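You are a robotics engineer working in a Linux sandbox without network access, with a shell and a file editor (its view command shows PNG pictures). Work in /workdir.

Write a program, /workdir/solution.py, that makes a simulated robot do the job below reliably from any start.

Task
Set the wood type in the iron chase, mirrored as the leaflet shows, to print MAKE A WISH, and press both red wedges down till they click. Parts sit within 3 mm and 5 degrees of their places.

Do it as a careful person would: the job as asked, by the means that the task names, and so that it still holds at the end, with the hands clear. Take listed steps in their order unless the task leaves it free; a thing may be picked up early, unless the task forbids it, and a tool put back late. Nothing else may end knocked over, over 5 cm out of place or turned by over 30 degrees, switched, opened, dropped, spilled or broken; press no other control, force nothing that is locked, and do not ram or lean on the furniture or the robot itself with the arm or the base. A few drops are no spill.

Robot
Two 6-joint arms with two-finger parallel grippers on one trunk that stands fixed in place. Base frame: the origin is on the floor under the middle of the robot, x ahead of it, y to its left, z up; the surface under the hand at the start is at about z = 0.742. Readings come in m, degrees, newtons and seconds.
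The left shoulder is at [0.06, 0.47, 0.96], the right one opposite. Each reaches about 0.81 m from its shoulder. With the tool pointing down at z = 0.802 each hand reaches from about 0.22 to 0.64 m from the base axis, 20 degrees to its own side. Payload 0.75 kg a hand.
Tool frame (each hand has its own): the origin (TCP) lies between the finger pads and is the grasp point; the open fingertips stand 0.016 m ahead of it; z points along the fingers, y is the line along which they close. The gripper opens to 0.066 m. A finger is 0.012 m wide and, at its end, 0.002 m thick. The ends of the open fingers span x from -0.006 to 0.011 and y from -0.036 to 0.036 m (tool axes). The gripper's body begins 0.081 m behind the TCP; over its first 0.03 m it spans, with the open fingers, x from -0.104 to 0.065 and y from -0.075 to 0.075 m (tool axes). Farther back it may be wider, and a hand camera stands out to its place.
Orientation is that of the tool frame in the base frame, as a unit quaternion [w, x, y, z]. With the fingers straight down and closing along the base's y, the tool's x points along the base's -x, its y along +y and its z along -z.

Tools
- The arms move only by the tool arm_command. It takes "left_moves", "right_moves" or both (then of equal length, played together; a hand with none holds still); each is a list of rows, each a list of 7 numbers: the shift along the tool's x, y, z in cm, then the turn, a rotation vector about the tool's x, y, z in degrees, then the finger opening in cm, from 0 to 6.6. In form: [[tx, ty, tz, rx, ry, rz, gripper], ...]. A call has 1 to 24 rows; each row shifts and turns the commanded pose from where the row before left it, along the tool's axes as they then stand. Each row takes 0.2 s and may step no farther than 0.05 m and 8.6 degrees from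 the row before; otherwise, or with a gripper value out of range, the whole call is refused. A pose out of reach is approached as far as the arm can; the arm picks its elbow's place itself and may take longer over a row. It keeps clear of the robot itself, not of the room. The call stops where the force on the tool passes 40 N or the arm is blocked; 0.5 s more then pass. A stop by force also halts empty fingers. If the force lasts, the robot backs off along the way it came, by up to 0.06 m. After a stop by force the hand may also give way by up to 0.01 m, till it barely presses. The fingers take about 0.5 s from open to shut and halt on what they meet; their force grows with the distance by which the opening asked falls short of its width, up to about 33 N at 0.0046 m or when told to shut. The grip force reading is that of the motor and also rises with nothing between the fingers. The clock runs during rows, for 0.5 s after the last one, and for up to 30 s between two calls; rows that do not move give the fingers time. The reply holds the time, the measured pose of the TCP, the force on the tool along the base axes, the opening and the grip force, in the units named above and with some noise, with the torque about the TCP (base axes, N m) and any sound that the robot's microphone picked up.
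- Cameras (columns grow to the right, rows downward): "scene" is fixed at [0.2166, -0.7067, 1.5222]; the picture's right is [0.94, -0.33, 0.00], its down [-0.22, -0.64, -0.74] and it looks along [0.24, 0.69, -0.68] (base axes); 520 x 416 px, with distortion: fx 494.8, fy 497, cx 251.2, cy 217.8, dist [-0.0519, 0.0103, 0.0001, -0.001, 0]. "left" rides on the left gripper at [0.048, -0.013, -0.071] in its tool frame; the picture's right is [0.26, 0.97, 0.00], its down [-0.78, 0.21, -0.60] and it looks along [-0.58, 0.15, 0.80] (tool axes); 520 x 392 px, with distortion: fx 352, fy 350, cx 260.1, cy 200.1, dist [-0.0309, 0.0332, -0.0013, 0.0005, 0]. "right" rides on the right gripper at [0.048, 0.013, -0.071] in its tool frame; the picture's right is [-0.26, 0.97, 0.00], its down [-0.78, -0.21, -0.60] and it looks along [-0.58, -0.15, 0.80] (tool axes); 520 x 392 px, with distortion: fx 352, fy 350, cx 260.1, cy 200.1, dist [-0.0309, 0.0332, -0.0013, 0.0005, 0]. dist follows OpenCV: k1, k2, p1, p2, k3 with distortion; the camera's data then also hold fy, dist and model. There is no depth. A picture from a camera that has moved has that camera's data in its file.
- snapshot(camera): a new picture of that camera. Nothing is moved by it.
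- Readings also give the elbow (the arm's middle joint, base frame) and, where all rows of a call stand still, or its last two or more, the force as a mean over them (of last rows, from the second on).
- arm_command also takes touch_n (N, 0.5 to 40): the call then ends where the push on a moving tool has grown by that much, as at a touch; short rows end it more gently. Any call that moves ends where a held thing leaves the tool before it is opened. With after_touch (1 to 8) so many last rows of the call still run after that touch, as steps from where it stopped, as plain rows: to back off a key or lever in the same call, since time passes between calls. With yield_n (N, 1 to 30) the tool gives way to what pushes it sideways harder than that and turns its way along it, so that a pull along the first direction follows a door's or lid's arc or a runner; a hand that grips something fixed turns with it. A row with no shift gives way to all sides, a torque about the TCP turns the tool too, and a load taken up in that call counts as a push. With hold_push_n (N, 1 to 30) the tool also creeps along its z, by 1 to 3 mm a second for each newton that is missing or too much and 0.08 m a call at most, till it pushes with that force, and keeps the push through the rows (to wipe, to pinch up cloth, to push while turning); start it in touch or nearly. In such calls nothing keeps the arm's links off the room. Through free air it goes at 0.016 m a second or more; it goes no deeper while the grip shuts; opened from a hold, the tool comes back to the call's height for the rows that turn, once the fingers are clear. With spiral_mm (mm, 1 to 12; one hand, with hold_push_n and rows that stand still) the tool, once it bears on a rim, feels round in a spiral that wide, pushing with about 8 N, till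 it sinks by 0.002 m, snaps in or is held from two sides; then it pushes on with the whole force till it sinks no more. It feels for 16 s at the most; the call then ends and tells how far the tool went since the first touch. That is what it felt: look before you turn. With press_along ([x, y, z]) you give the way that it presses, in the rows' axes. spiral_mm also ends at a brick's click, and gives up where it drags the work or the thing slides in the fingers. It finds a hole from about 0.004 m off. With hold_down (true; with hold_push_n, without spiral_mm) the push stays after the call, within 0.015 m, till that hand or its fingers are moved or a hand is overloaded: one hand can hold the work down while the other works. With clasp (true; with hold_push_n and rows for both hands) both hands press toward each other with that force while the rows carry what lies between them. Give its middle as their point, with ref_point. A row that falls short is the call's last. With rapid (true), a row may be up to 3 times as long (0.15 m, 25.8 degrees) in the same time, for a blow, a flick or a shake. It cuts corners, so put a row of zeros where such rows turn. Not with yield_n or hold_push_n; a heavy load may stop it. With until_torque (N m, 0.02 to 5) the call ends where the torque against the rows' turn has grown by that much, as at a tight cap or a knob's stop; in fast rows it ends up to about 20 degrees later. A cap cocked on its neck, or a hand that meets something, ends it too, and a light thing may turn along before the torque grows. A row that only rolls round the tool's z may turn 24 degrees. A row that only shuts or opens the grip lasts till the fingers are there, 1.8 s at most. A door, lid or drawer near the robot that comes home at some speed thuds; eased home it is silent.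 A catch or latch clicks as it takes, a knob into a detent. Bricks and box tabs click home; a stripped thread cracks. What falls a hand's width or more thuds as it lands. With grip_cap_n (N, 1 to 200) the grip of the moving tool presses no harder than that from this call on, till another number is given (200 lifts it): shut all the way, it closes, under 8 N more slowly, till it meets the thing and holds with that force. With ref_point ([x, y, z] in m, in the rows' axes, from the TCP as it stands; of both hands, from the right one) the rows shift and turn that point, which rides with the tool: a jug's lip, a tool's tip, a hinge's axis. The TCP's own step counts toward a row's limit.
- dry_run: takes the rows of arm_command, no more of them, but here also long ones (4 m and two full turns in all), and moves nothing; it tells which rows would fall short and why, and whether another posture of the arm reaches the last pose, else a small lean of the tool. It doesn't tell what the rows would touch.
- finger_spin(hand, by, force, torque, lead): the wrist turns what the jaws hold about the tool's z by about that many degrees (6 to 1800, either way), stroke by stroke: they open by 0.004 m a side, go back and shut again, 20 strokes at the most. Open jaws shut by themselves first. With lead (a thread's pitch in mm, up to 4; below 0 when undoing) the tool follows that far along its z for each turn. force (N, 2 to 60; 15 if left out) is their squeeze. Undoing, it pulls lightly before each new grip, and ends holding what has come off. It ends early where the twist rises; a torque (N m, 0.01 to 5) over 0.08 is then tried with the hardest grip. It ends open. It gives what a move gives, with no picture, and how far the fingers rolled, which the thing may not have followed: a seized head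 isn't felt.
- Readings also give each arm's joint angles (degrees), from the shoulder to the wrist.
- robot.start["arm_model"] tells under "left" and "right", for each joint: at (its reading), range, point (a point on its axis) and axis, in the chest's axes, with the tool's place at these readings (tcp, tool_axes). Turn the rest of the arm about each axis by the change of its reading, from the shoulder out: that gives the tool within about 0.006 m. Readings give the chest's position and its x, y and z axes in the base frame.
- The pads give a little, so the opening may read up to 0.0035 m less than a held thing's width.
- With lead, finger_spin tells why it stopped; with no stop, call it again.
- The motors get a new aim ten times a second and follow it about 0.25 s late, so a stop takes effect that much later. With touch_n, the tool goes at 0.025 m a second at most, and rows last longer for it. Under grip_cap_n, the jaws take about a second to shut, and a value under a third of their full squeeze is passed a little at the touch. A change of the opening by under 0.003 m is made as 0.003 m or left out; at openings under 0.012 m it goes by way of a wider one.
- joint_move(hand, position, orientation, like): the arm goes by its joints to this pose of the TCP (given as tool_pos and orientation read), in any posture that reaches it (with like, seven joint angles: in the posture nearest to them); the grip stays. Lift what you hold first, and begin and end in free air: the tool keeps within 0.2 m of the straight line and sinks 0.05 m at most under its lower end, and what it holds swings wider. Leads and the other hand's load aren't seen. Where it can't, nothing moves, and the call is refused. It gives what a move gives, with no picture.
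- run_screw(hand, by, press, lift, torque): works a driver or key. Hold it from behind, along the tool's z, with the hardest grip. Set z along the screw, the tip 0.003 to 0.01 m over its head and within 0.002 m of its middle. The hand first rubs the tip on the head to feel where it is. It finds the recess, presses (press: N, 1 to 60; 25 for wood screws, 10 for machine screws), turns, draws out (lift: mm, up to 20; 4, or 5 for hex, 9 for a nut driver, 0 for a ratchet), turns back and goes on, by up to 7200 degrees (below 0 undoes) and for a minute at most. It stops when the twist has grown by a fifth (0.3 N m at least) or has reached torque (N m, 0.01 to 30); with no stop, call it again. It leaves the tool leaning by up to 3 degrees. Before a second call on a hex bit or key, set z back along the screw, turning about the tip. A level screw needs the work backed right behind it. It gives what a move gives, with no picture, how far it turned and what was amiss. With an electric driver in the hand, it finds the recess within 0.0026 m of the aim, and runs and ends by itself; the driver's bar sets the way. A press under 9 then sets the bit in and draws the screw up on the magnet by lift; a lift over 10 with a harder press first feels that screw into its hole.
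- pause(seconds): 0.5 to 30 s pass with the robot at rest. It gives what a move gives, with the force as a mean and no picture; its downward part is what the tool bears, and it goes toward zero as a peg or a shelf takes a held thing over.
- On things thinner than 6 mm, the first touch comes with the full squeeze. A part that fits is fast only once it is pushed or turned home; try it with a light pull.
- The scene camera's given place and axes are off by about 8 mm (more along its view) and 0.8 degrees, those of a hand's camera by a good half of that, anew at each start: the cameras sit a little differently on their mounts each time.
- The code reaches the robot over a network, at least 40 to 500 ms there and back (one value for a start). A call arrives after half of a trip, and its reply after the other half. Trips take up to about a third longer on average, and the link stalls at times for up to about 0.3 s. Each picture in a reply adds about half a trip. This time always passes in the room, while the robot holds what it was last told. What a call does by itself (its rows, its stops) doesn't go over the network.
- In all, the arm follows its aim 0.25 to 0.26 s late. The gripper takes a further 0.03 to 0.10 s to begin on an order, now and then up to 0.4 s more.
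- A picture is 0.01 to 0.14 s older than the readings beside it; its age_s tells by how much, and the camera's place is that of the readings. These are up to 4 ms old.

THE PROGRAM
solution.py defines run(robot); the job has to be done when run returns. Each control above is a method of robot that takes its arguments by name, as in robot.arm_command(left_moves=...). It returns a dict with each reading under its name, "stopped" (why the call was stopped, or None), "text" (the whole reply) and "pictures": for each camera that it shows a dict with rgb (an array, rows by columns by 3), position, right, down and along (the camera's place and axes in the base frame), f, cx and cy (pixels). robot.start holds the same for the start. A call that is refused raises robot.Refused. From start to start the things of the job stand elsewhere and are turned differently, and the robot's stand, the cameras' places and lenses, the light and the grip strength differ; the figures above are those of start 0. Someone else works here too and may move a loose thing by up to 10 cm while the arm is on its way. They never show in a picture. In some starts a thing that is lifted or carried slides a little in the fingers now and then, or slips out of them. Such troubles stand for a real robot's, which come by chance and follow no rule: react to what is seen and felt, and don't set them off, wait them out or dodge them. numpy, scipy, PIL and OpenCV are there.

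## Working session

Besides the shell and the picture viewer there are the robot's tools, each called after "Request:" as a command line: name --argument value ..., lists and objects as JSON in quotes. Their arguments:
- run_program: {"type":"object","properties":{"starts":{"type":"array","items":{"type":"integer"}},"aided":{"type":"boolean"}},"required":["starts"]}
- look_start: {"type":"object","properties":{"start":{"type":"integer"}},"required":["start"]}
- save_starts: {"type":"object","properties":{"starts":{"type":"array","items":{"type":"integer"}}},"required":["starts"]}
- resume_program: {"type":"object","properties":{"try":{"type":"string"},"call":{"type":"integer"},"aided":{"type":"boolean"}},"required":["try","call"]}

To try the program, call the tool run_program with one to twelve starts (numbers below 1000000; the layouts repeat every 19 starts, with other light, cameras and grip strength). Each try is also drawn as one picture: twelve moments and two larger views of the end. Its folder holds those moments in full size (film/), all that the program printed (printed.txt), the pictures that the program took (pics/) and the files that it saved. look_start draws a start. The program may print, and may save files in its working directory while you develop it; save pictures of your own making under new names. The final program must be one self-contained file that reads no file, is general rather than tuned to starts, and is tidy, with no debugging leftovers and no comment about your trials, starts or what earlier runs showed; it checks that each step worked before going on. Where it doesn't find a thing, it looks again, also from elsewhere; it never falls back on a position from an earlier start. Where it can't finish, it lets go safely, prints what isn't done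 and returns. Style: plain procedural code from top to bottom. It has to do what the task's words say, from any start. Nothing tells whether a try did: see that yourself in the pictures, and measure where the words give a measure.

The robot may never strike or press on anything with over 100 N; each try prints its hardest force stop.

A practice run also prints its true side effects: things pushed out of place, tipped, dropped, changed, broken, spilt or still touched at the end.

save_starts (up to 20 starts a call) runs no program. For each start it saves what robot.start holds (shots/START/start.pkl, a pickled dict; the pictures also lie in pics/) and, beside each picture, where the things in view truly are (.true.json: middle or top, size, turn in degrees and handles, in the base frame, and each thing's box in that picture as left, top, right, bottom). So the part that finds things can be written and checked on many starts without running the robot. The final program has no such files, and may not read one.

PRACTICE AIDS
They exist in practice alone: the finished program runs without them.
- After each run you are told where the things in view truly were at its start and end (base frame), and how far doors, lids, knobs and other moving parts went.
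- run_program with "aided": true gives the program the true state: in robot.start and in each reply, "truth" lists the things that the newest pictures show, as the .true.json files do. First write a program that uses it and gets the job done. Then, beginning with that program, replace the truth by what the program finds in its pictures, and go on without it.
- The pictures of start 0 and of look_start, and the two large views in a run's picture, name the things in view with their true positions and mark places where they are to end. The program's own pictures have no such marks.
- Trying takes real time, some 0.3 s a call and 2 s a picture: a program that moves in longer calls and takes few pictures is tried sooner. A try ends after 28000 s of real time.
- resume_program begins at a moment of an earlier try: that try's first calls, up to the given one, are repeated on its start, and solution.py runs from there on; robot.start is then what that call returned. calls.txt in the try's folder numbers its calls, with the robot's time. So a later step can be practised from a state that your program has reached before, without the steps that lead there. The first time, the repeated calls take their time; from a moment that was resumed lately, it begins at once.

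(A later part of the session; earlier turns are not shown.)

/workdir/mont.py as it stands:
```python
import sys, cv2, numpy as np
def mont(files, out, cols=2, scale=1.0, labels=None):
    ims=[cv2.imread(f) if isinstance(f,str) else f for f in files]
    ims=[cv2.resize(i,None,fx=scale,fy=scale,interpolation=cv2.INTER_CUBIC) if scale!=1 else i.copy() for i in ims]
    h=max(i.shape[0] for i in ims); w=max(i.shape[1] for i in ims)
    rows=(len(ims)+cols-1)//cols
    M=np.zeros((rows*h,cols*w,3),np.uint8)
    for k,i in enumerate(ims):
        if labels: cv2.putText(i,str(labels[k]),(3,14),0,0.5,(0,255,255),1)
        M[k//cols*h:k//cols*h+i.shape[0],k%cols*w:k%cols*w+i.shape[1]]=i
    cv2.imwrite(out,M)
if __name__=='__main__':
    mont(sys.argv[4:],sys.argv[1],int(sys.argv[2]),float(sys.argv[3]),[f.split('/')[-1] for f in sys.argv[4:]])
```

Request:
run_program --starts '[171,167,195,153,159,155,170,162,165,156,154,168]'

```text
start 171: the program ran to its end; ended at 996 s after 578 calls; force stops 0; side effects: none; picture: runs/026_start171/film.png
truly, at the start (base frame, m): letter m block middle [0.508, -0.158, 0.764], turned -17.0 degrees; letter a block middle [0.454, 0.009, 0.764], turned 91.0 degrees; letter k block middle [0.379, -0.254, 0.764], turned -69.0 degrees; letter e block middle [0.403, -0.122, 0.764], turned -15.0 degrees; blank spacer block middle [0.46, -0.306, 0.753], turned 98.0 degrees; letter a block middle [0.519, -0.208, 0.764], turned -85.0 degrees; star block middle [0.321, -0.051, 0.754], turned 21.0 degrees; letter w block middle [0.454, -0.115, 0.764], turned -95.0 degrees; letter i block middle [0.297, -0.271, 0.754], turned -146.0 degrees; letter s block middle [0.519, -0.022, 0.764], turned -91.0 degrees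; letter h block middle [0.389, 0.009, 0.764], turned -90.0 degrees; exclamation mark block middle [0.519, -0.084, 0.764], turned 92.0 degrees; red wedge middle [0.324, -0.106, 0.75], turned 74.0 degrees; red wedge middle [0.503, -0.315, 0.75], turned -90.0 degrees; iron chase middle [0.474, 0.185, 0.75], turned -90.0 degrees; purple album page middle [0.524, -0.455, 0.756], turned -90.0 degrees
truly, at the end (base frame, m): letter m block middle [0.503, 0.119, 0.758], turned -90.0 degrees; letter a block middle [0.503, 0.149, 0.758], turned -90.0 degrees; letter k block middle [0.503, 0.175, 0.758], turned -90.0 degrees; letter e block middle [0.503, 0.199, 0.758], turned -90.0 degrees; blank spacer block middle [0.503, 0.217, 0.757], turned -90.0 degrees; letter a block middle [0.503, 0.237, 0.758], turned -90.0 degrees; star block middle [0.446, 0.12, 0.758], turned -90.0 degrees; letter w block middle [0.446, 0.156, 0.758], turned -90.0 degrees; letter i block middle [0.446, 0.181, 0.758], turned 90.0 degrees; letter s block middle [0.446, 0.199, 0.758], turned -90.0 degrees; letter h block middle [0.446, 0.223, 0.758], turned -90.0 degrees; exclamation mark block middle [0.446, 0.243, 0.758], turned -90.0 degrees; red wedge middle [0.503, 0.259, 0.761], turned 90.0 degrees; red wedge middle [0.446, 0.259, 0.761], turned 90.0 degrees; folded blue t-shirt middle [0.419, 0.47, 0.773], turned -89.0 degrees; folded blue t-shirt middle [0.429, 0.474, 0.752], turned -91.0 degrees

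start 167: the program ran to its end; ended at 1132 s after 629 calls; force stops 0; side effects: none; picture: runs/026_start167/film.png
truly, at the start (base frame, m): letter m block middle [0.519, -0.146, 0.764], turned -85.0 degrees; letter a block middle [0.454, 0.009, 0.764], turned 91.0 degrees; letter k block middle [0.492, -0.314, 0.754], turned 86.0 degrees; letter e block middle [0.428, -0.051, 0.764], turned 176.0 degrees; blank spacer block middle [0.298, -0.222, 0.753], turned 138.0 degrees; letter a block middle [0.519, -0.208, 0.764], turned -85.0 degrees; star block middle [0.405, -0.119, 0.764], turned -89.0 degrees; letter w block middle [0.438, -0.306, 0.754], turned -60.0 degrees; letter i block middle [0.467, -0.211, 0.764], turned 27.0 degrees; letter s block middle [0.519, -0.022, 0.764], turned -91.0 degrees; letter h block middle [0.389, 0.009, 0.764], turned -90.0 degrees; exclamation mark block middle [0.519, -0.084, 0.764], turned 92.0 degrees; red wedge middle [0.312, -0.152, 0.75], turned 155.0 degrees; red wedge middle [0.321, -0.074, 0.75], turned -47.0 degrees; iron chase middle [0.474, 0.185, 0.75], turned -90.0 degrees; type tray middle [0.454, -0.115, 0.75], turned -90.0 degrees
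truly, at the end (base frame, m): letter m block middle [0.503, 0.119, 0.758], turned -90.0 degrees; letter a block middle [0.503, 0.149, 0.758], turned -90.0 degrees; letter k block middle [0.503, 0.175, 0.758], turned -90.0 degrees; letter e block middle [0.503, 0.199, 0.758], turned -90.0 degrees; blank spacer block middle [0.503, 0.217, 0.757], turned -90.0 degrees; letter a block middle [0.502, 0.237, 0.758], turned -90.0 degrees; star block middle [0.446, 0.12, 0.758], turned -90.0 degrees; letter w block middle [0.446, 0.157, 0.758], turned -90.0 degrees; letter i block middle [0.446, 0.181, 0.758], turned -90.0 degrees; letter s block middle [0.445, 0.199, 0.758], turned -90.0 degrees; letter h block middle [0.446, 0.224, 0.758], turned -90.0 degrees; exclamation mark block middle [0.445, 0.244, 0.758], turned -90.0 degrees; red wedge middle [0.446, 0.259, 0.761], turned 89.0 degrees; red wedge middle [0.503, 0.259, 0.761], turned 90.0 degrees; folded blue t-shirt middle [0.419, 0.47, 0.773], turned -89.0 degrees; purple album page middle [0.524, -0.455, 0.756], turned -90.0 degrees

start 195: the program ran to its end; ended at 1079 s after 570 calls; force stops 0; side effects: none; picture: runs/026_start195/film.png
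truly, at the start (base frame, m): letter m block middle [0.569, -0.146, 0.764], turned -85.0 degrees; letter a block middle [0.504, 0.009, 0.764], turned 91.0 degrees; letter k block middle [0.488, -0.105, 0.764], turned -127.0 degrees; letter e block middle [0.36, -0.246, 0.754], turned -83.0 degrees; blank spacer block middle [0.359, -0.084, 0.753], turned -20.0 degrees; letter a block middle [0.569, -0.208, 0.764], turned -85.0 degrees; star block middle [0.498, -0.312, 0.754], turned -14.0 degrees; letter w block middle [0.374, -0.146, 0.754], turned 131.0 degrees; letter i block middle [0.43, -0.053, 0.764], turned 72.0 degrees; letter s block middle [0.569, -0.022, 0.764], turned -91.0 degrees; letter h block middle [0.374, 0.015, 0.754], turned 28.0 degrees; exclamation mark block middle [0.569, -0.084, 0.764], turned 92.0 degrees; red wedge middle [0.451, -0.161, 0.76], turned 85.0 degrees; red wedge middle [0.515, -0.19, 0.76], turned -58.0 degrees; type tray middle [0.504, -0.115, 0.75], turned -90.0 degrees; iron chase middle [0.524, 0.185, 0.75], turned -90.0 degrees
truly, at the end (base frame, m): letter m block middle [0.554, 0.118, 0.758], turned -90.0 degrees; letter a block middle [0.554, 0.237, 0.758], turned -90.0 degrees; letter k block middle [0.554, 0.175, 0.758], turned -90.0 degrees; letter e block middle [0.554, 0.199, 0.758], turned -90.0 degrees; blank spacer block middle [0.554, 0.216, 0.757], turned -90.0 degrees; letter a block middle [0.553, 0.148, 0.758], turned -90.0 degrees; star block middle [0.497, 0.12, 0.758], turned -90.0 degrees; letter w block middle [0.497, 0.156, 0.758], turned -90.0 degrees; letter i block middle [0.497, 0.181, 0.758], turned 90.0 degrees; letter s block middle [0.497, 0.199, 0.758], turned -90.0 degrees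; letter h block middle [0.497, 0.223, 0.758], turned -90.0 degrees; exclamation mark block middle [0.497, 0.243, 0.758], turned -90.0 degrees; red wedge middle [0.554, 0.259, 0.761], turned -90.0 degrees; red wedge middle [0.497, 0.259, 0.761], turned 90.0 degrees; folded blue t-shirt middle [0.469, 0.471, 0.773], turned -89.0 degrees; folded blue t-shirt middle [0.479, 0.475, 0.752], turned -91.0 degrees

start 153: the program ran to its end; ended at 1047 s after 605 calls; force stops 0; side effects: none; picture: runs/026_start153/film.png
truly, at the start (base frame, m): letter m block middle [0.506, -0.132, 0.764], turned 14.0 degrees; letter a block middle [0.454, 0.009, 0.764], turned 91.0 degrees; letter k block middle [0.319, -0.082, 0.754], turned 174.0 degrees; letter e block middle [0.44, -0.048, 0.764], turned -173.0 degrees; blank spacer block middle [0.388, -0.245, 0.763], turned -94.0 degrees; letter a block middle [0.519, -0.208, 0.764], turned -85.0 degrees; star block middle [0.381, -0.125, 0.764], turned -114.0 degrees; letter w block middle [0.473, -0.305, 0.754], turned -147.0 degrees; letter i block middle [0.37, -0.056, 0.764], turned -14.0 degrees; letter s block middle [0.519, -0.022, 0.764], turned -91.0 degrees; letter h block middle [0.371, 0.104, 0.754], turned 126.0 degrees; exclamation mark block middle [0.519, -0.084, 0.764], turned 92.0 degrees; red wedge middle [0.308, -0.159, 0.75], turned -16.0 degrees; red wedge middle [0.302, -0.238, 0.75], turned 0.0 degrees; iron chase middle [0.474, 0.185, 0.75], turned -90.0 degrees; type tray middle [0.454, -0.115, 0.75], turned -90.0 degrees
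truly, at the end (base frame, m): letter m block middle [0.503, 0.119, 0.758], turned -90.0 degrees; letter a block middle [0.503, 0.149, 0.758], turned -90.0 degrees; letter k block middle [0.503, 0.175, 0.758], turned -90.0 degrees; letter e block middle [0.503, 0.199, 0.758], turned -90.0 degrees; blank spacer block middle [0.503, 0.217, 0.757], turned -90.0 degrees; letter a block middle [0.503, 0.237, 0.758], turned -90.0 degrees; star block middle [0.446, 0.12, 0.758], turned -90.0 degrees; letter w block middle [0.446, 0.157, 0.758], turned -90.0 degrees; letter i block middle [0.445, 0.181, 0.758], turned -90.0 degrees; letter s block middle [0.446, 0.199, 0.758], turned -90.0 degrees; letter h block middle [0.445, 0.224, 0.758], turned -90.0 degrees; exclamation mark block middle [0.445, 0.244, 0.758], turned -90.0 degrees; red wedge middle [0.503, 0.259, 0.761], turned 89.0 degrees; red wedge middle [0.446, 0.259, 0.761], turned 90.0 degrees; folded blue t-shirt middle [0.419, 0.47, 0.773], turned -89.0 degrees; folded blue t-shirt middle [0.429, 0.474, 0.752], turned -91.0 degrees

start 159: the program ran to its end; ended at 971 s after 582 calls; force stops 0; side effects: none; picture: runs/026_start159/film.png
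truly, at the start (base frame, m): letter m block middle [0.519, -0.146, 0.764], turned -85.0 degrees; letter a block middle [0.454, 0.009, 0.764], turned 91.0 degrees; letter k block middle [0.434, -0.218, 0.764], turned 144.0 degrees; letter e block middle [0.322, -0.056, 0.754], turned 68.0 degrees; blank spacer block middle [0.362, -0.166, 0.763], turned 1.0 degrees; letter a block middle [0.519, -0.208, 0.764], turned -85.0 degrees; star block middle [0.322, -0.139, 0.754], turned -180.0 degrees; letter w block middle [0.446, -0.083, 0.764], turned 9.0 degrees; letter i block middle [0.468, -0.313, 0.754], turned -48.0 degrees; letter s block middle [0.519, -0.022, 0.764], turned -91.0 degrees; letter h block middle [0.375, 0.095, 0.754], turned 107.0 degrees; exclamation mark block middle [0.519, -0.084, 0.764], turned 92.0 degrees; red wedge middle [0.397, -0.161, 0.76], turned 176.0 degrees; red wedge middle [0.317, -0.228, 0.75], turned -156.0 degrees; type tray middle [0.454, -0.115, 0.75], turned -90.0 degrees; iron chase middle [0.474, 0.185, 0.75], turned -90.0 degrees
truly, at the end (base frame, m): letter m block middle [0.503, 0.119, 0.758], turned -90.0 degrees; letter a block middle [0.503, 0.149, 0.758], turned -90.0 degrees; letter k block middle [0.502, 0.175, 0.758], turned -90.0 degrees; letter e block middle [0.503, 0.199, 0.758], turned -90.0 degrees; blank spacer block middle [0.502, 0.217, 0.757], turned -90.0 degrees; letter a block middle [0.503, 0.237, 0.758], turned -90.0 degrees; star block middle [0.445, 0.12, 0.758], turned -90.0 degrees; letter w block middle [0.445, 0.157, 0.758], turned -90.0 degrees; letter i block middle [0.446, 0.181, 0.758], turned 90.0 degrees; letter s block middle [0.445, 0.199, 0.758], turned -90.0 degrees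; letter h block middle [0.445, 0.224, 0.758], turned -90.0 degrees; exclamation mark block middle [0.445, 0.244, 0.758], turned -89.0 degrees; red wedge middle [0.502, 0.259, 0.761], turned -90.0 degrees; folded blue t-shirt middle [0.419, 0.47, 0.773], turned -89.0 degrees; purple album page middle [0.524, -0.455, 0.756], turned -90.0 degrees; iron chase middle [0.474, 0.185, 0.75], turned -90.0 degrees

start 155: the program ran to its end; ended at 1051 s after 561 calls; force stops 0; side effects: none; picture: runs/026_start155/film.png
truly, at the start (base frame, m): letter m block middle [0.519, -0.196, 0.764], turned -85.0 degrees; letter a block middle [0.454, -0.041, 0.764], turned 91.0 degrees; letter k block middle [0.372, -0.356, 0.754], turned 49.0 degrees; letter e block middle [0.447, -0.357, 0.754], turned 48.0 degrees; blank spacer block middle [0.478, -0.089, 0.763], turned 10.0 degrees; letter a block middle [0.519, -0.258, 0.764], turned -85.0 degrees; star block middle [0.319, -0.156, 0.754], turned 128.0 degrees; letter w block middle [0.416, -0.091, 0.764], turned -66.0 degrees; letter i block middle [0.401, -0.238, 0.764], turned -144.0 degrees; letter s block middle [0.519, -0.072, 0.764], turned -91.0 degrees; letter h block middle [0.315, -0.029, 0.754], turned 140.0 degrees; exclamation mark block middle [0.519, -0.134, 0.764], turned 92.0 degrees; red wedge middle [0.323, -0.265, 0.75], turned -173.0 degrees; red wedge middle [0.405, -0.293, 0.76], turned 163.0 degrees; iron chase middle [0.474, 0.135, 0.75], turned -90.0 degrees; type tray middle [0.454, -0.165, 0.75], turned -90.0 degrees
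truly, at the end (base frame, m): letter m block middle [0.503, 0.069, 0.758], turned -90.0 degrees; letter a block middle [0.503, 0.099, 0.758], turned -90.0 degrees; letter k block middle [0.503, 0.125, 0.758], turned -90.0 degrees; letter e block middle [0.503, 0.149, 0.758], turned -90.0 degrees; blank spacer block middle [0.503, 0.167, 0.757], turned 90.0 degrees; letter a block middle [0.503, 0.187, 0.758], turned -90.0 degrees; star block middle [0.446, 0.07, 0.758], turned -90.0 degrees; letter w block middle [0.446, 0.107, 0.758], turned -90.0 degrees; letter i block middle [0.446, 0.131, 0.758], turned 90.0 degrees; letter s block middle [0.446, 0.149, 0.758], turned -90.0 degrees; letter h block middle [0.445, 0.174, 0.758], turned 90.0 degrees; exclamation mark block middle [0.446, 0.193, 0.758], turned -90.0 degrees; red wedge middle [0.445, 0.209, 0.761], turned -89.0 degrees; red wedge middle [0.502, 0.209, 0.761], turned 90.0 degrees; folded blue t-shirt middle [0.419, 0.42, 0.773], turned -89.0 degrees; folded blue t-shirt middle [0.429, 0.424, 0.752], turned -91.0 degrees

start 170: the program ran to its end; ended at 1057 s after 595 calls; force stops 0; side effects: none; picture: runs/026_start170/film.png
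truly, at the start (base frame, m): letter m block middle [0.519, -0.196, 0.764], turned -85.0 degrees; letter a block middle [0.454, -0.041, 0.764], turned 91.0 degrees; letter k block middle [0.376, -0.17, 0.764], turned -86.0 degrees; letter e block middle [0.467, -0.241, 0.764], turned 136.0 degrees; blank spacer block middle [0.391, -0.078, 0.763], turned -84.0 degrees; letter a block middle [0.519, -0.258, 0.764], turned -85.0 degrees; star block middle [0.315, -0.091, 0.754], turned 36.0 degrees; letter w block middle [0.302, -0.159, 0.754], turned -42.0 degrees; letter i block middle [0.324, -0.244, 0.754], turned 173.0 degrees; letter s block middle [0.519, -0.072, 0.764], turned -91.0 degrees; letter h block middle [0.352, 0.043, 0.754], turned 159.0 degrees; exclamation mark block middle [0.519, -0.134, 0.764], turned 92.0 degrees; red wedge middle [0.295, -0.312, 0.75], turned 116.0 degrees; red wedge middle [0.376, -0.238, 0.76], turned 163.0 degrees; iron chase middle [0.474, 0.135, 0.75], turned -90.0 degrees; type tray middle [0.454, -0.165, 0.75], turned -90.0 degrees
truly, at the end (base frame, m): letter m block middle [0.503, 0.069, 0.758], turned -90.0 degrees; letter a block middle [0.503, 0.099, 0.758], turned -90.0 degrees; letter k block middle [0.503, 0.125, 0.758], turned -90.0 degrees; letter e block middle [0.503, 0.149, 0.758], turned -90.0 degrees; blank spacer block middle [0.503, 0.167, 0.757], turned -90.0 degrees; letter a block middle [0.503, 0.187, 0.758], turned -89.0 degrees; star block middle [0.446, 0.07, 0.758], turned -90.0 degrees; letter w block middle [0.446, 0.107, 0.758], turned -90.0 degrees; letter i block middle [0.446, 0.131, 0.758], turned 90.0 degrees; letter s block middle [0.446, 0.149, 0.758], turned -90.0 degrees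; letter h block middle [0.446, 0.174, 0.758], turned 90.0 degrees; exclamation mark block middle [0.446, 0.193, 0.758], turned -90.0 degrees; red wedge middle [0.446, 0.209, 0.761], turned 90.0 degrees; red wedge middle [0.503, 0.209, 0.761], turned 91.0 degrees; folded blue t-shirt middle [0.419, 0.42, 0.773], turned -89.0 degrees; purple album page middle [0.524, -0.505, 0.756], turned -90.0 degrees

start 162: the program ran to its end; ended at 937 s after 560 calls; force stops 0; side effects: none; picture: runs/026_start162/film.png
truly, at the start (base frame, m): letter m block middle [0.519, -0.146, 0.764], turned -85.0 degrees; letter a block middle [0.454, 0.009, 0.764], turned 91.0 degrees; letter k block middle [0.434, -0.309, 0.754], turned 138.0 degrees; letter e block middle [0.457, -0.254, 0.764], turned 153.0 degrees; blank spacer block middle [0.384, -0.194, 0.763], turned -108.0 degrees; letter a block middle [0.519, -0.208, 0.764], turned -85.0 degrees; star block middle [0.306, -0.23, 0.754], turned -32.0 degrees; letter w block middle [0.315, -0.05, 0.754], turned 132.0 degrees; letter i block middle [0.312, -0.172, 0.754], turned 141.0 degrees; letter s block middle [0.519, -0.022, 0.764], turned -91.0 degrees; letter h block middle [0.33, 0.035, 0.754], turned -86.0 degrees; exclamation mark block middle [0.519, -0.084, 0.764], turned 92.0 degrees; red wedge middle [0.404, -0.148, 0.76], turned 159.0 degrees; red wedge middle [0.454, -0.143, 0.76], turned 111.0 degrees; type tray middle [0.454, -0.115, 0.75], turned -90.0 degrees; iron chase middle [0.474, 0.185, 0.75], turned -90.0 degrees
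truly, at the end (base frame, m): letter m block middle [0.504, 0.118, 0.758], turned -90.0 degrees; letter a block middle [0.504, 0.148, 0.758], turned -90.0 degrees; letter k block middle [0.504, 0.175, 0.758], turned -90.0 degrees; letter e block middle [0.503, 0.199, 0.758], turned -90.0 degrees; blank spacer block middle [0.503, 0.216, 0.757], turned 90.0 degrees; letter a block middle [0.503, 0.236, 0.758], turned -89.0 degrees; star block middle [0.447, 0.119, 0.758], turned -90.0 degrees; letter w block middle [0.446, 0.156, 0.758], turned -90.0 degrees; letter i block middle [0.447, 0.18, 0.758], turned 90.0 degrees; letter s block middle [0.447, 0.198, 0.758], turned -90.0 degrees; letter h block middle [0.446, 0.223, 0.758], turned 90.0 degrees; exclamation mark block middle [0.446, 0.243, 0.758], turned -89.0 degrees; red wedge middle [0.446, 0.258, 0.761], turned -90.0 degrees; red wedge middle [0.503, 0.259, 0.761], turned 90.0 degrees; folded blue t-shirt middle [0.419, 0.47, 0.773], turned -89.0 degrees; purple album page middle [0.524, -0.455, 0.756], turned -90.0 degrees

start 165: the program ran to its end; ended at 1196 s after 597 calls; force stops 0; side effects: none; picture: runs/026_start165/film.png
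truly, at the start (base frame, m): letter m block middle [0.569, -0.046, 0.764], turned -85.0 degrees; letter a block middle [0.504, 0.109, 0.764], turned 91.0 degrees; letter k block middle [0.361, -0.142, 0.754], turned 122.0 degrees; letter e block middle [0.515, -0.21, 0.754], turned -122.0 degrees; blank spacer block middle [0.371, 0.064, 0.753], turned -102.0 degrees; letter a block middle [0.569, -0.108, 0.764], turned -85.0 degrees; star block middle [0.439, -0.077, 0.764], turned -86.0 degrees; letter w block middle [0.352, -0.073, 0.754], turned 134.0 degrees; letter i block middle [0.503, -0.102, 0.764], turned -143.0 degrees; letter s block middle [0.569, 0.078, 0.764], turned -91.0 degrees; letter h block middle [0.45, 0.12, 0.764], turned -179.0 degrees; exclamation mark block middle [0.569, 0.016, 0.764], turned 92.0 degrees; red wedge middle [0.539, -0.154, 0.76], turned -85.0 degrees; red wedge middle [0.462, -0.205, 0.75], turned -73.0 degrees; type tray middle [0.504, -0.015, 0.75], turned -90.0 degrees; iron chase middle [0.524, 0.285, 0.75], turned -90.0 degrees
truly, at the end (base frame, m): letter m block middle [0.553, 0.219, 0.758], turned -90.0 degrees; letter a block middle [0.553, 0.249, 0.758], turned -90.0 degrees; letter k block middle [0.553, 0.275, 0.758], turned -90.0 degrees; letter e block middle [0.553, 0.299, 0.758], turned -90.0 degrees; blank spacer block middle [0.553, 0.317, 0.757], turned 90.0 degrees; letter a block middle [0.553, 0.337, 0.758], turned -90.0 degrees; star block middle [0.496, 0.22, 0.758], turned -90.0 degrees; letter w block middle [0.496, 0.257, 0.758], turned -90.0 degrees; letter i block middle [0.496, 0.281, 0.758], turned 90.0 degrees; letter s block middle [0.496, 0.299, 0.758], turned -90.0 degrees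; letter h block middle [0.496, 0.324, 0.758], turned 90.0 degrees; exclamation mark block middle [0.495, 0.343, 0.758], turned -90.0 degrees; red wedge middle [0.496, 0.359, 0.761], turned 89.0 degrees; red wedge middle [0.553, 0.359, 0.761], turned 90.0 degrees; folded blue t-shirt middle [0.469, 0.57, 0.773], turned -89.0 degrees; iron chase middle [0.524, 0.285, 0.75], turned -90.0 degrees

start 156: the program ran to its end; ended at 920 s after 547 calls; force stops 0; side effects: none; picture: runs/026_start156/film.png
truly, at the start (base frame, m): letter m block middle [0.551, -0.029, 0.764], turned -174.0 degrees; letter a block middle [0.504, 0.109, 0.764], turned 91.0 degrees; letter k block middle [0.346, -0.08, 0.754], turned -67.0 degrees; letter e block middle [0.421, 0.061, 0.764], turned 171.0 degrees; blank spacer block middle [0.478, -0.161, 0.763], turned -78.0 degrees; letter a block middle [0.569, -0.108, 0.764], turned -85.0 degrees; star block middle [0.35, 0.013, 0.754], turned -134.0 degrees; letter w block middle [0.354, -0.154, 0.754], turned -83.0 degrees; letter i block middle [0.456, -0.093, 0.764], turned 18.0 degrees; letter s block middle [0.569, 0.078, 0.764], turned -91.0 degrees; letter h block middle [0.439, 0.109, 0.764], turned -90.0 degrees; exclamation mark block middle [0.569, 0.016, 0.764], turned 92.0 degrees; red wedge middle [0.469, -0.024, 0.76], turned -177.0 degrees; red wedge middle [0.533, -0.197, 0.75], turned 89.0 degrees; iron chase middle [0.524, 0.285, 0.75], turned -90.0 degrees; type tray middle [0.504, -0.015, 0.75], turned -90.0 degrees
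truly, at the end (base frame, m): letter m block middle [0.553, 0.219, 0.758], turned -90.0 degrees; letter a block middle [0.554, 0.249, 0.758], turned -90.0 degrees; letter k block middle [0.554, 0.275, 0.758], turned -90.0 degrees; letter e block middle [0.554, 0.299, 0.758], turned -90.0 degrees; blank spacer block middle [0.553, 0.317, 0.757], turned -90.0 degrees; letter a block middle [0.553, 0.337, 0.758], turned -90.0 degrees; star block middle [0.497, 0.22, 0.758], turned -90.0 degrees; letter w block middle [0.496, 0.257, 0.758], turned -90.0 degrees; letter i block middle [0.496, 0.281, 0.758], turned 90.0 degrees; letter s block middle [0.496, 0.299, 0.758], turned -90.0 degrees; letter h block middle [0.496, 0.324, 0.758], turned -90.0 degrees; exclamation mark block middle [0.496, 0.343, 0.758], turned -90.0 degrees; red wedge middle [0.553, 0.359, 0.761], turned 90.0 degrees; red wedge middle [0.496, 0.359, 0.761], turned 89.0 degrees; folded blue t-shirt middle [0.469, 0.57, 0.773], turned -89.0 degrees; folded blue t-shirt middle [0.479, 0.574, 0.752], turned -91.0 degrees

start 154: the program ran to its end; ended at 942 s after 543 calls; force stops 0; side effects: none; picture: runs/026_start154/film.png
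truly, at the start (base frame, m): letter m block middle [0.519, -0.046, 0.764], turned -85.0 degrees; letter a block middle [0.454, 0.109, 0.764], turned 91.0 degrees; letter k block middle [0.458, -0.138, 0.764], turned 125.0 degrees; letter e block middle [0.469, -0.014, 0.764], turned -23.0 degrees; blank spacer block middle [0.454, 0.047, 0.763], turned -93.0 degrees; letter a block middle [0.519, -0.108, 0.764], turned -85.0 degrees; star block middle [0.315, -0.073, 0.754], turned -53.0 degrees; letter w block middle [0.32, -0.158, 0.754], turned 25.0 degrees; letter i block middle [0.39, -0.062, 0.764], turned -51.0 degrees; letter s block middle [0.519, 0.078, 0.764], turned -91.0 degrees; letter h block middle [0.389, 0.109, 0.764], turned -90.0 degrees; exclamation mark block middle [0.519, 0.016, 0.764], turned 92.0 degrees; red wedge middle [0.414, -0.204, 0.75], turned 64.0 degrees; red wedge middle [0.328, 0.003, 0.75], turned 162.0 degrees; iron chase middle [0.474, 0.285, 0.75], turned -90.0 degrees; type tray middle [0.454, -0.015, 0.75], turned -90.0 degrees
truly, at the end (base frame, m): letter m block middle [0.503, 0.219, 0.758], turned -90.0 degrees; letter a block middle [0.503, 0.249, 0.758], turned -90.0 degrees; letter k block middle [0.503, 0.275, 0.758], turned -90.0 degrees; letter e block middle [0.503, 0.299, 0.758], turned -90.0 degrees; blank spacer block middle [0.503, 0.317, 0.757], turned -90.0 degrees; letter a block middle [0.502, 0.337, 0.758], turned -90.0 degrees; star block middle [0.446, 0.22, 0.758], turned -90.0 degrees; letter w block middle [0.446, 0.257, 0.758], turned -90.0 degrees; letter i block middle [0.446, 0.281, 0.758], turned -90.0 degrees; letter s block middle [0.446, 0.299, 0.758], turned -90.0 degrees; letter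 h block middle [0.446, 0.324, 0.758], turned 90.0 degrees; exclamation mark block middle [0.446, 0.344, 0.758], turned -90.0 degrees; red wedge middle [0.446, 0.359, 0.761], turned -91.0 degrees; red wedge middle [0.503, 0.359, 0.761], turned 91.0 degrees; folded blue t-shirt middle [0.419, 0.57, 0.773], turned -89.0 degrees; iron chase middle [0.474, 0.285, 0.75], turned -90.0 degrees

start 168: the program ran to its end; ended at 953 s after 508 calls; force stops 0; side effects: none; picture: runs/026_start168/film.png
truly, at the start (base frame, m): letter m block middle [0.519, -0.046, 0.764], turned -85.0 degrees; letter a block middle [0.454, 0.109, 0.764], turned 91.0 degrees; letter k block middle [0.32, -0.148, 0.754], turned 51.0 degrees; letter e block middle [0.326, -0.031, 0.754], turned -162.0 degrees; blank spacer block middle [0.409, 0.034, 0.763], turned 104.0 degrees; letter a block middle [0.519, -0.108, 0.764], turned -85.0 degrees; star block middle [0.457, -0.21, 0.754], turned -73.0 degrees; letter w block middle [0.299, 0.033, 0.754], turned 50.0 degrees; letter i block middle [0.329, -0.2, 0.754], turned -136.0 degrees; letter s block middle [0.519, 0.078, 0.764], turned -91.0 degrees; letter h block middle [0.353, 0.188, 0.754], turned 117.0 degrees; exclamation mark block middle [0.519, 0.016, 0.764], turned 92.0 degrees; red wedge middle [0.398, -0.024, 0.76], turned 90.0 degrees; red wedge middle [0.412, -0.15, 0.76], turned -95.0 degrees; type tray middle [0.454, -0.015, 0.75], turned -90.0 degrees; purple album page middle [0.524, -0.355, 0.756], turned -90.0 degrees
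truly, at the end (base frame, m): letter m block middle [0.503, 0.219, 0.758], turned -90.0 degrees; letter a block middle [0.503, 0.249, 0.758], turned -90.0 degrees; letter k block middle [0.503, 0.275, 0.758], turned -90.0 degrees; letter e block middle [0.503, 0.299, 0.758], turned -90.0 degrees; blank spacer block middle [0.503, 0.317, 0.757], turned 90.0 degrees; letter a block middle [0.503, 0.337, 0.758], turned -90.0 degrees; star block middle [0.446, 0.22, 0.758], turned -90.0 degrees; letter w block middle [0.446, 0.257, 0.758], turned -90.0 degrees; letter i block middle [0.446, 0.281, 0.758], turned 90.0 degrees; letter s block middle [0.446, 0.299, 0.758], turned -90.0 degrees; letter h block middle [0.445, 0.324, 0.758], turned 90.0 degrees; exclamation mark block middle [0.445, 0.343, 0.758], turned -90.0 degrees; red wedge middle [0.502, 0.359, 0.761], turned -90.0 degrees; red wedge middle [0.445, 0.359, 0.761], turned -90.0 degrees; folded blue t-shirt middle [0.419, 0.57, 0.773], turned -89.0 degrees; iron chase middle [0.474, 0.285, 0.75], turned -90.0 degrees
```

```bash
cd /workdir && cat > ends2.py <<'E'
import sys,glob,os,cv2
from mont import mont
ims=[];L=[]
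for d in sys.argv[1:]:
    fs=sorted(glob.glob(d+'/pics/*.png'),key=lambda f:int(os.path.basename(f).split('_')[0]))
    ims.append(cv2.imread(fs[-2])[:240]);L.append(d.split('start')[1])
mont(ims,'v/a.png',3,labels=L)
E
python3 ends2.py runs/026_start*; wc -c runs/026_*/printed.txt; grep -c "snap" runs/026_start159/calls.txt; tail -5 runs/026_start159/calls.txt | cut -c1-200
```

```text
0 runs/026_start153/printed.txt
0 runs/026_start154/printed.txt
0 runs/026_start155/printed.txt
0 runs/026_start156/printed.txt
0 runs/026_start159/printed.txt
0 runs/026_start162/printed.txt
0 runs/026_start165/printed.txt
0 runs/026_start167/printed.txt
0 runs/026_start168/printed.txt
0 runs/026_start170/printed.txt
0 runs/026_start171/printed.txt
0 runs/026_start195/printed.txt
0 total
115
578 962.4 s arm_command
579 962.4 s snapshot
580 965.9 s arm_command
581 965.9 s snapshot
582 971.3 s arm_command
```

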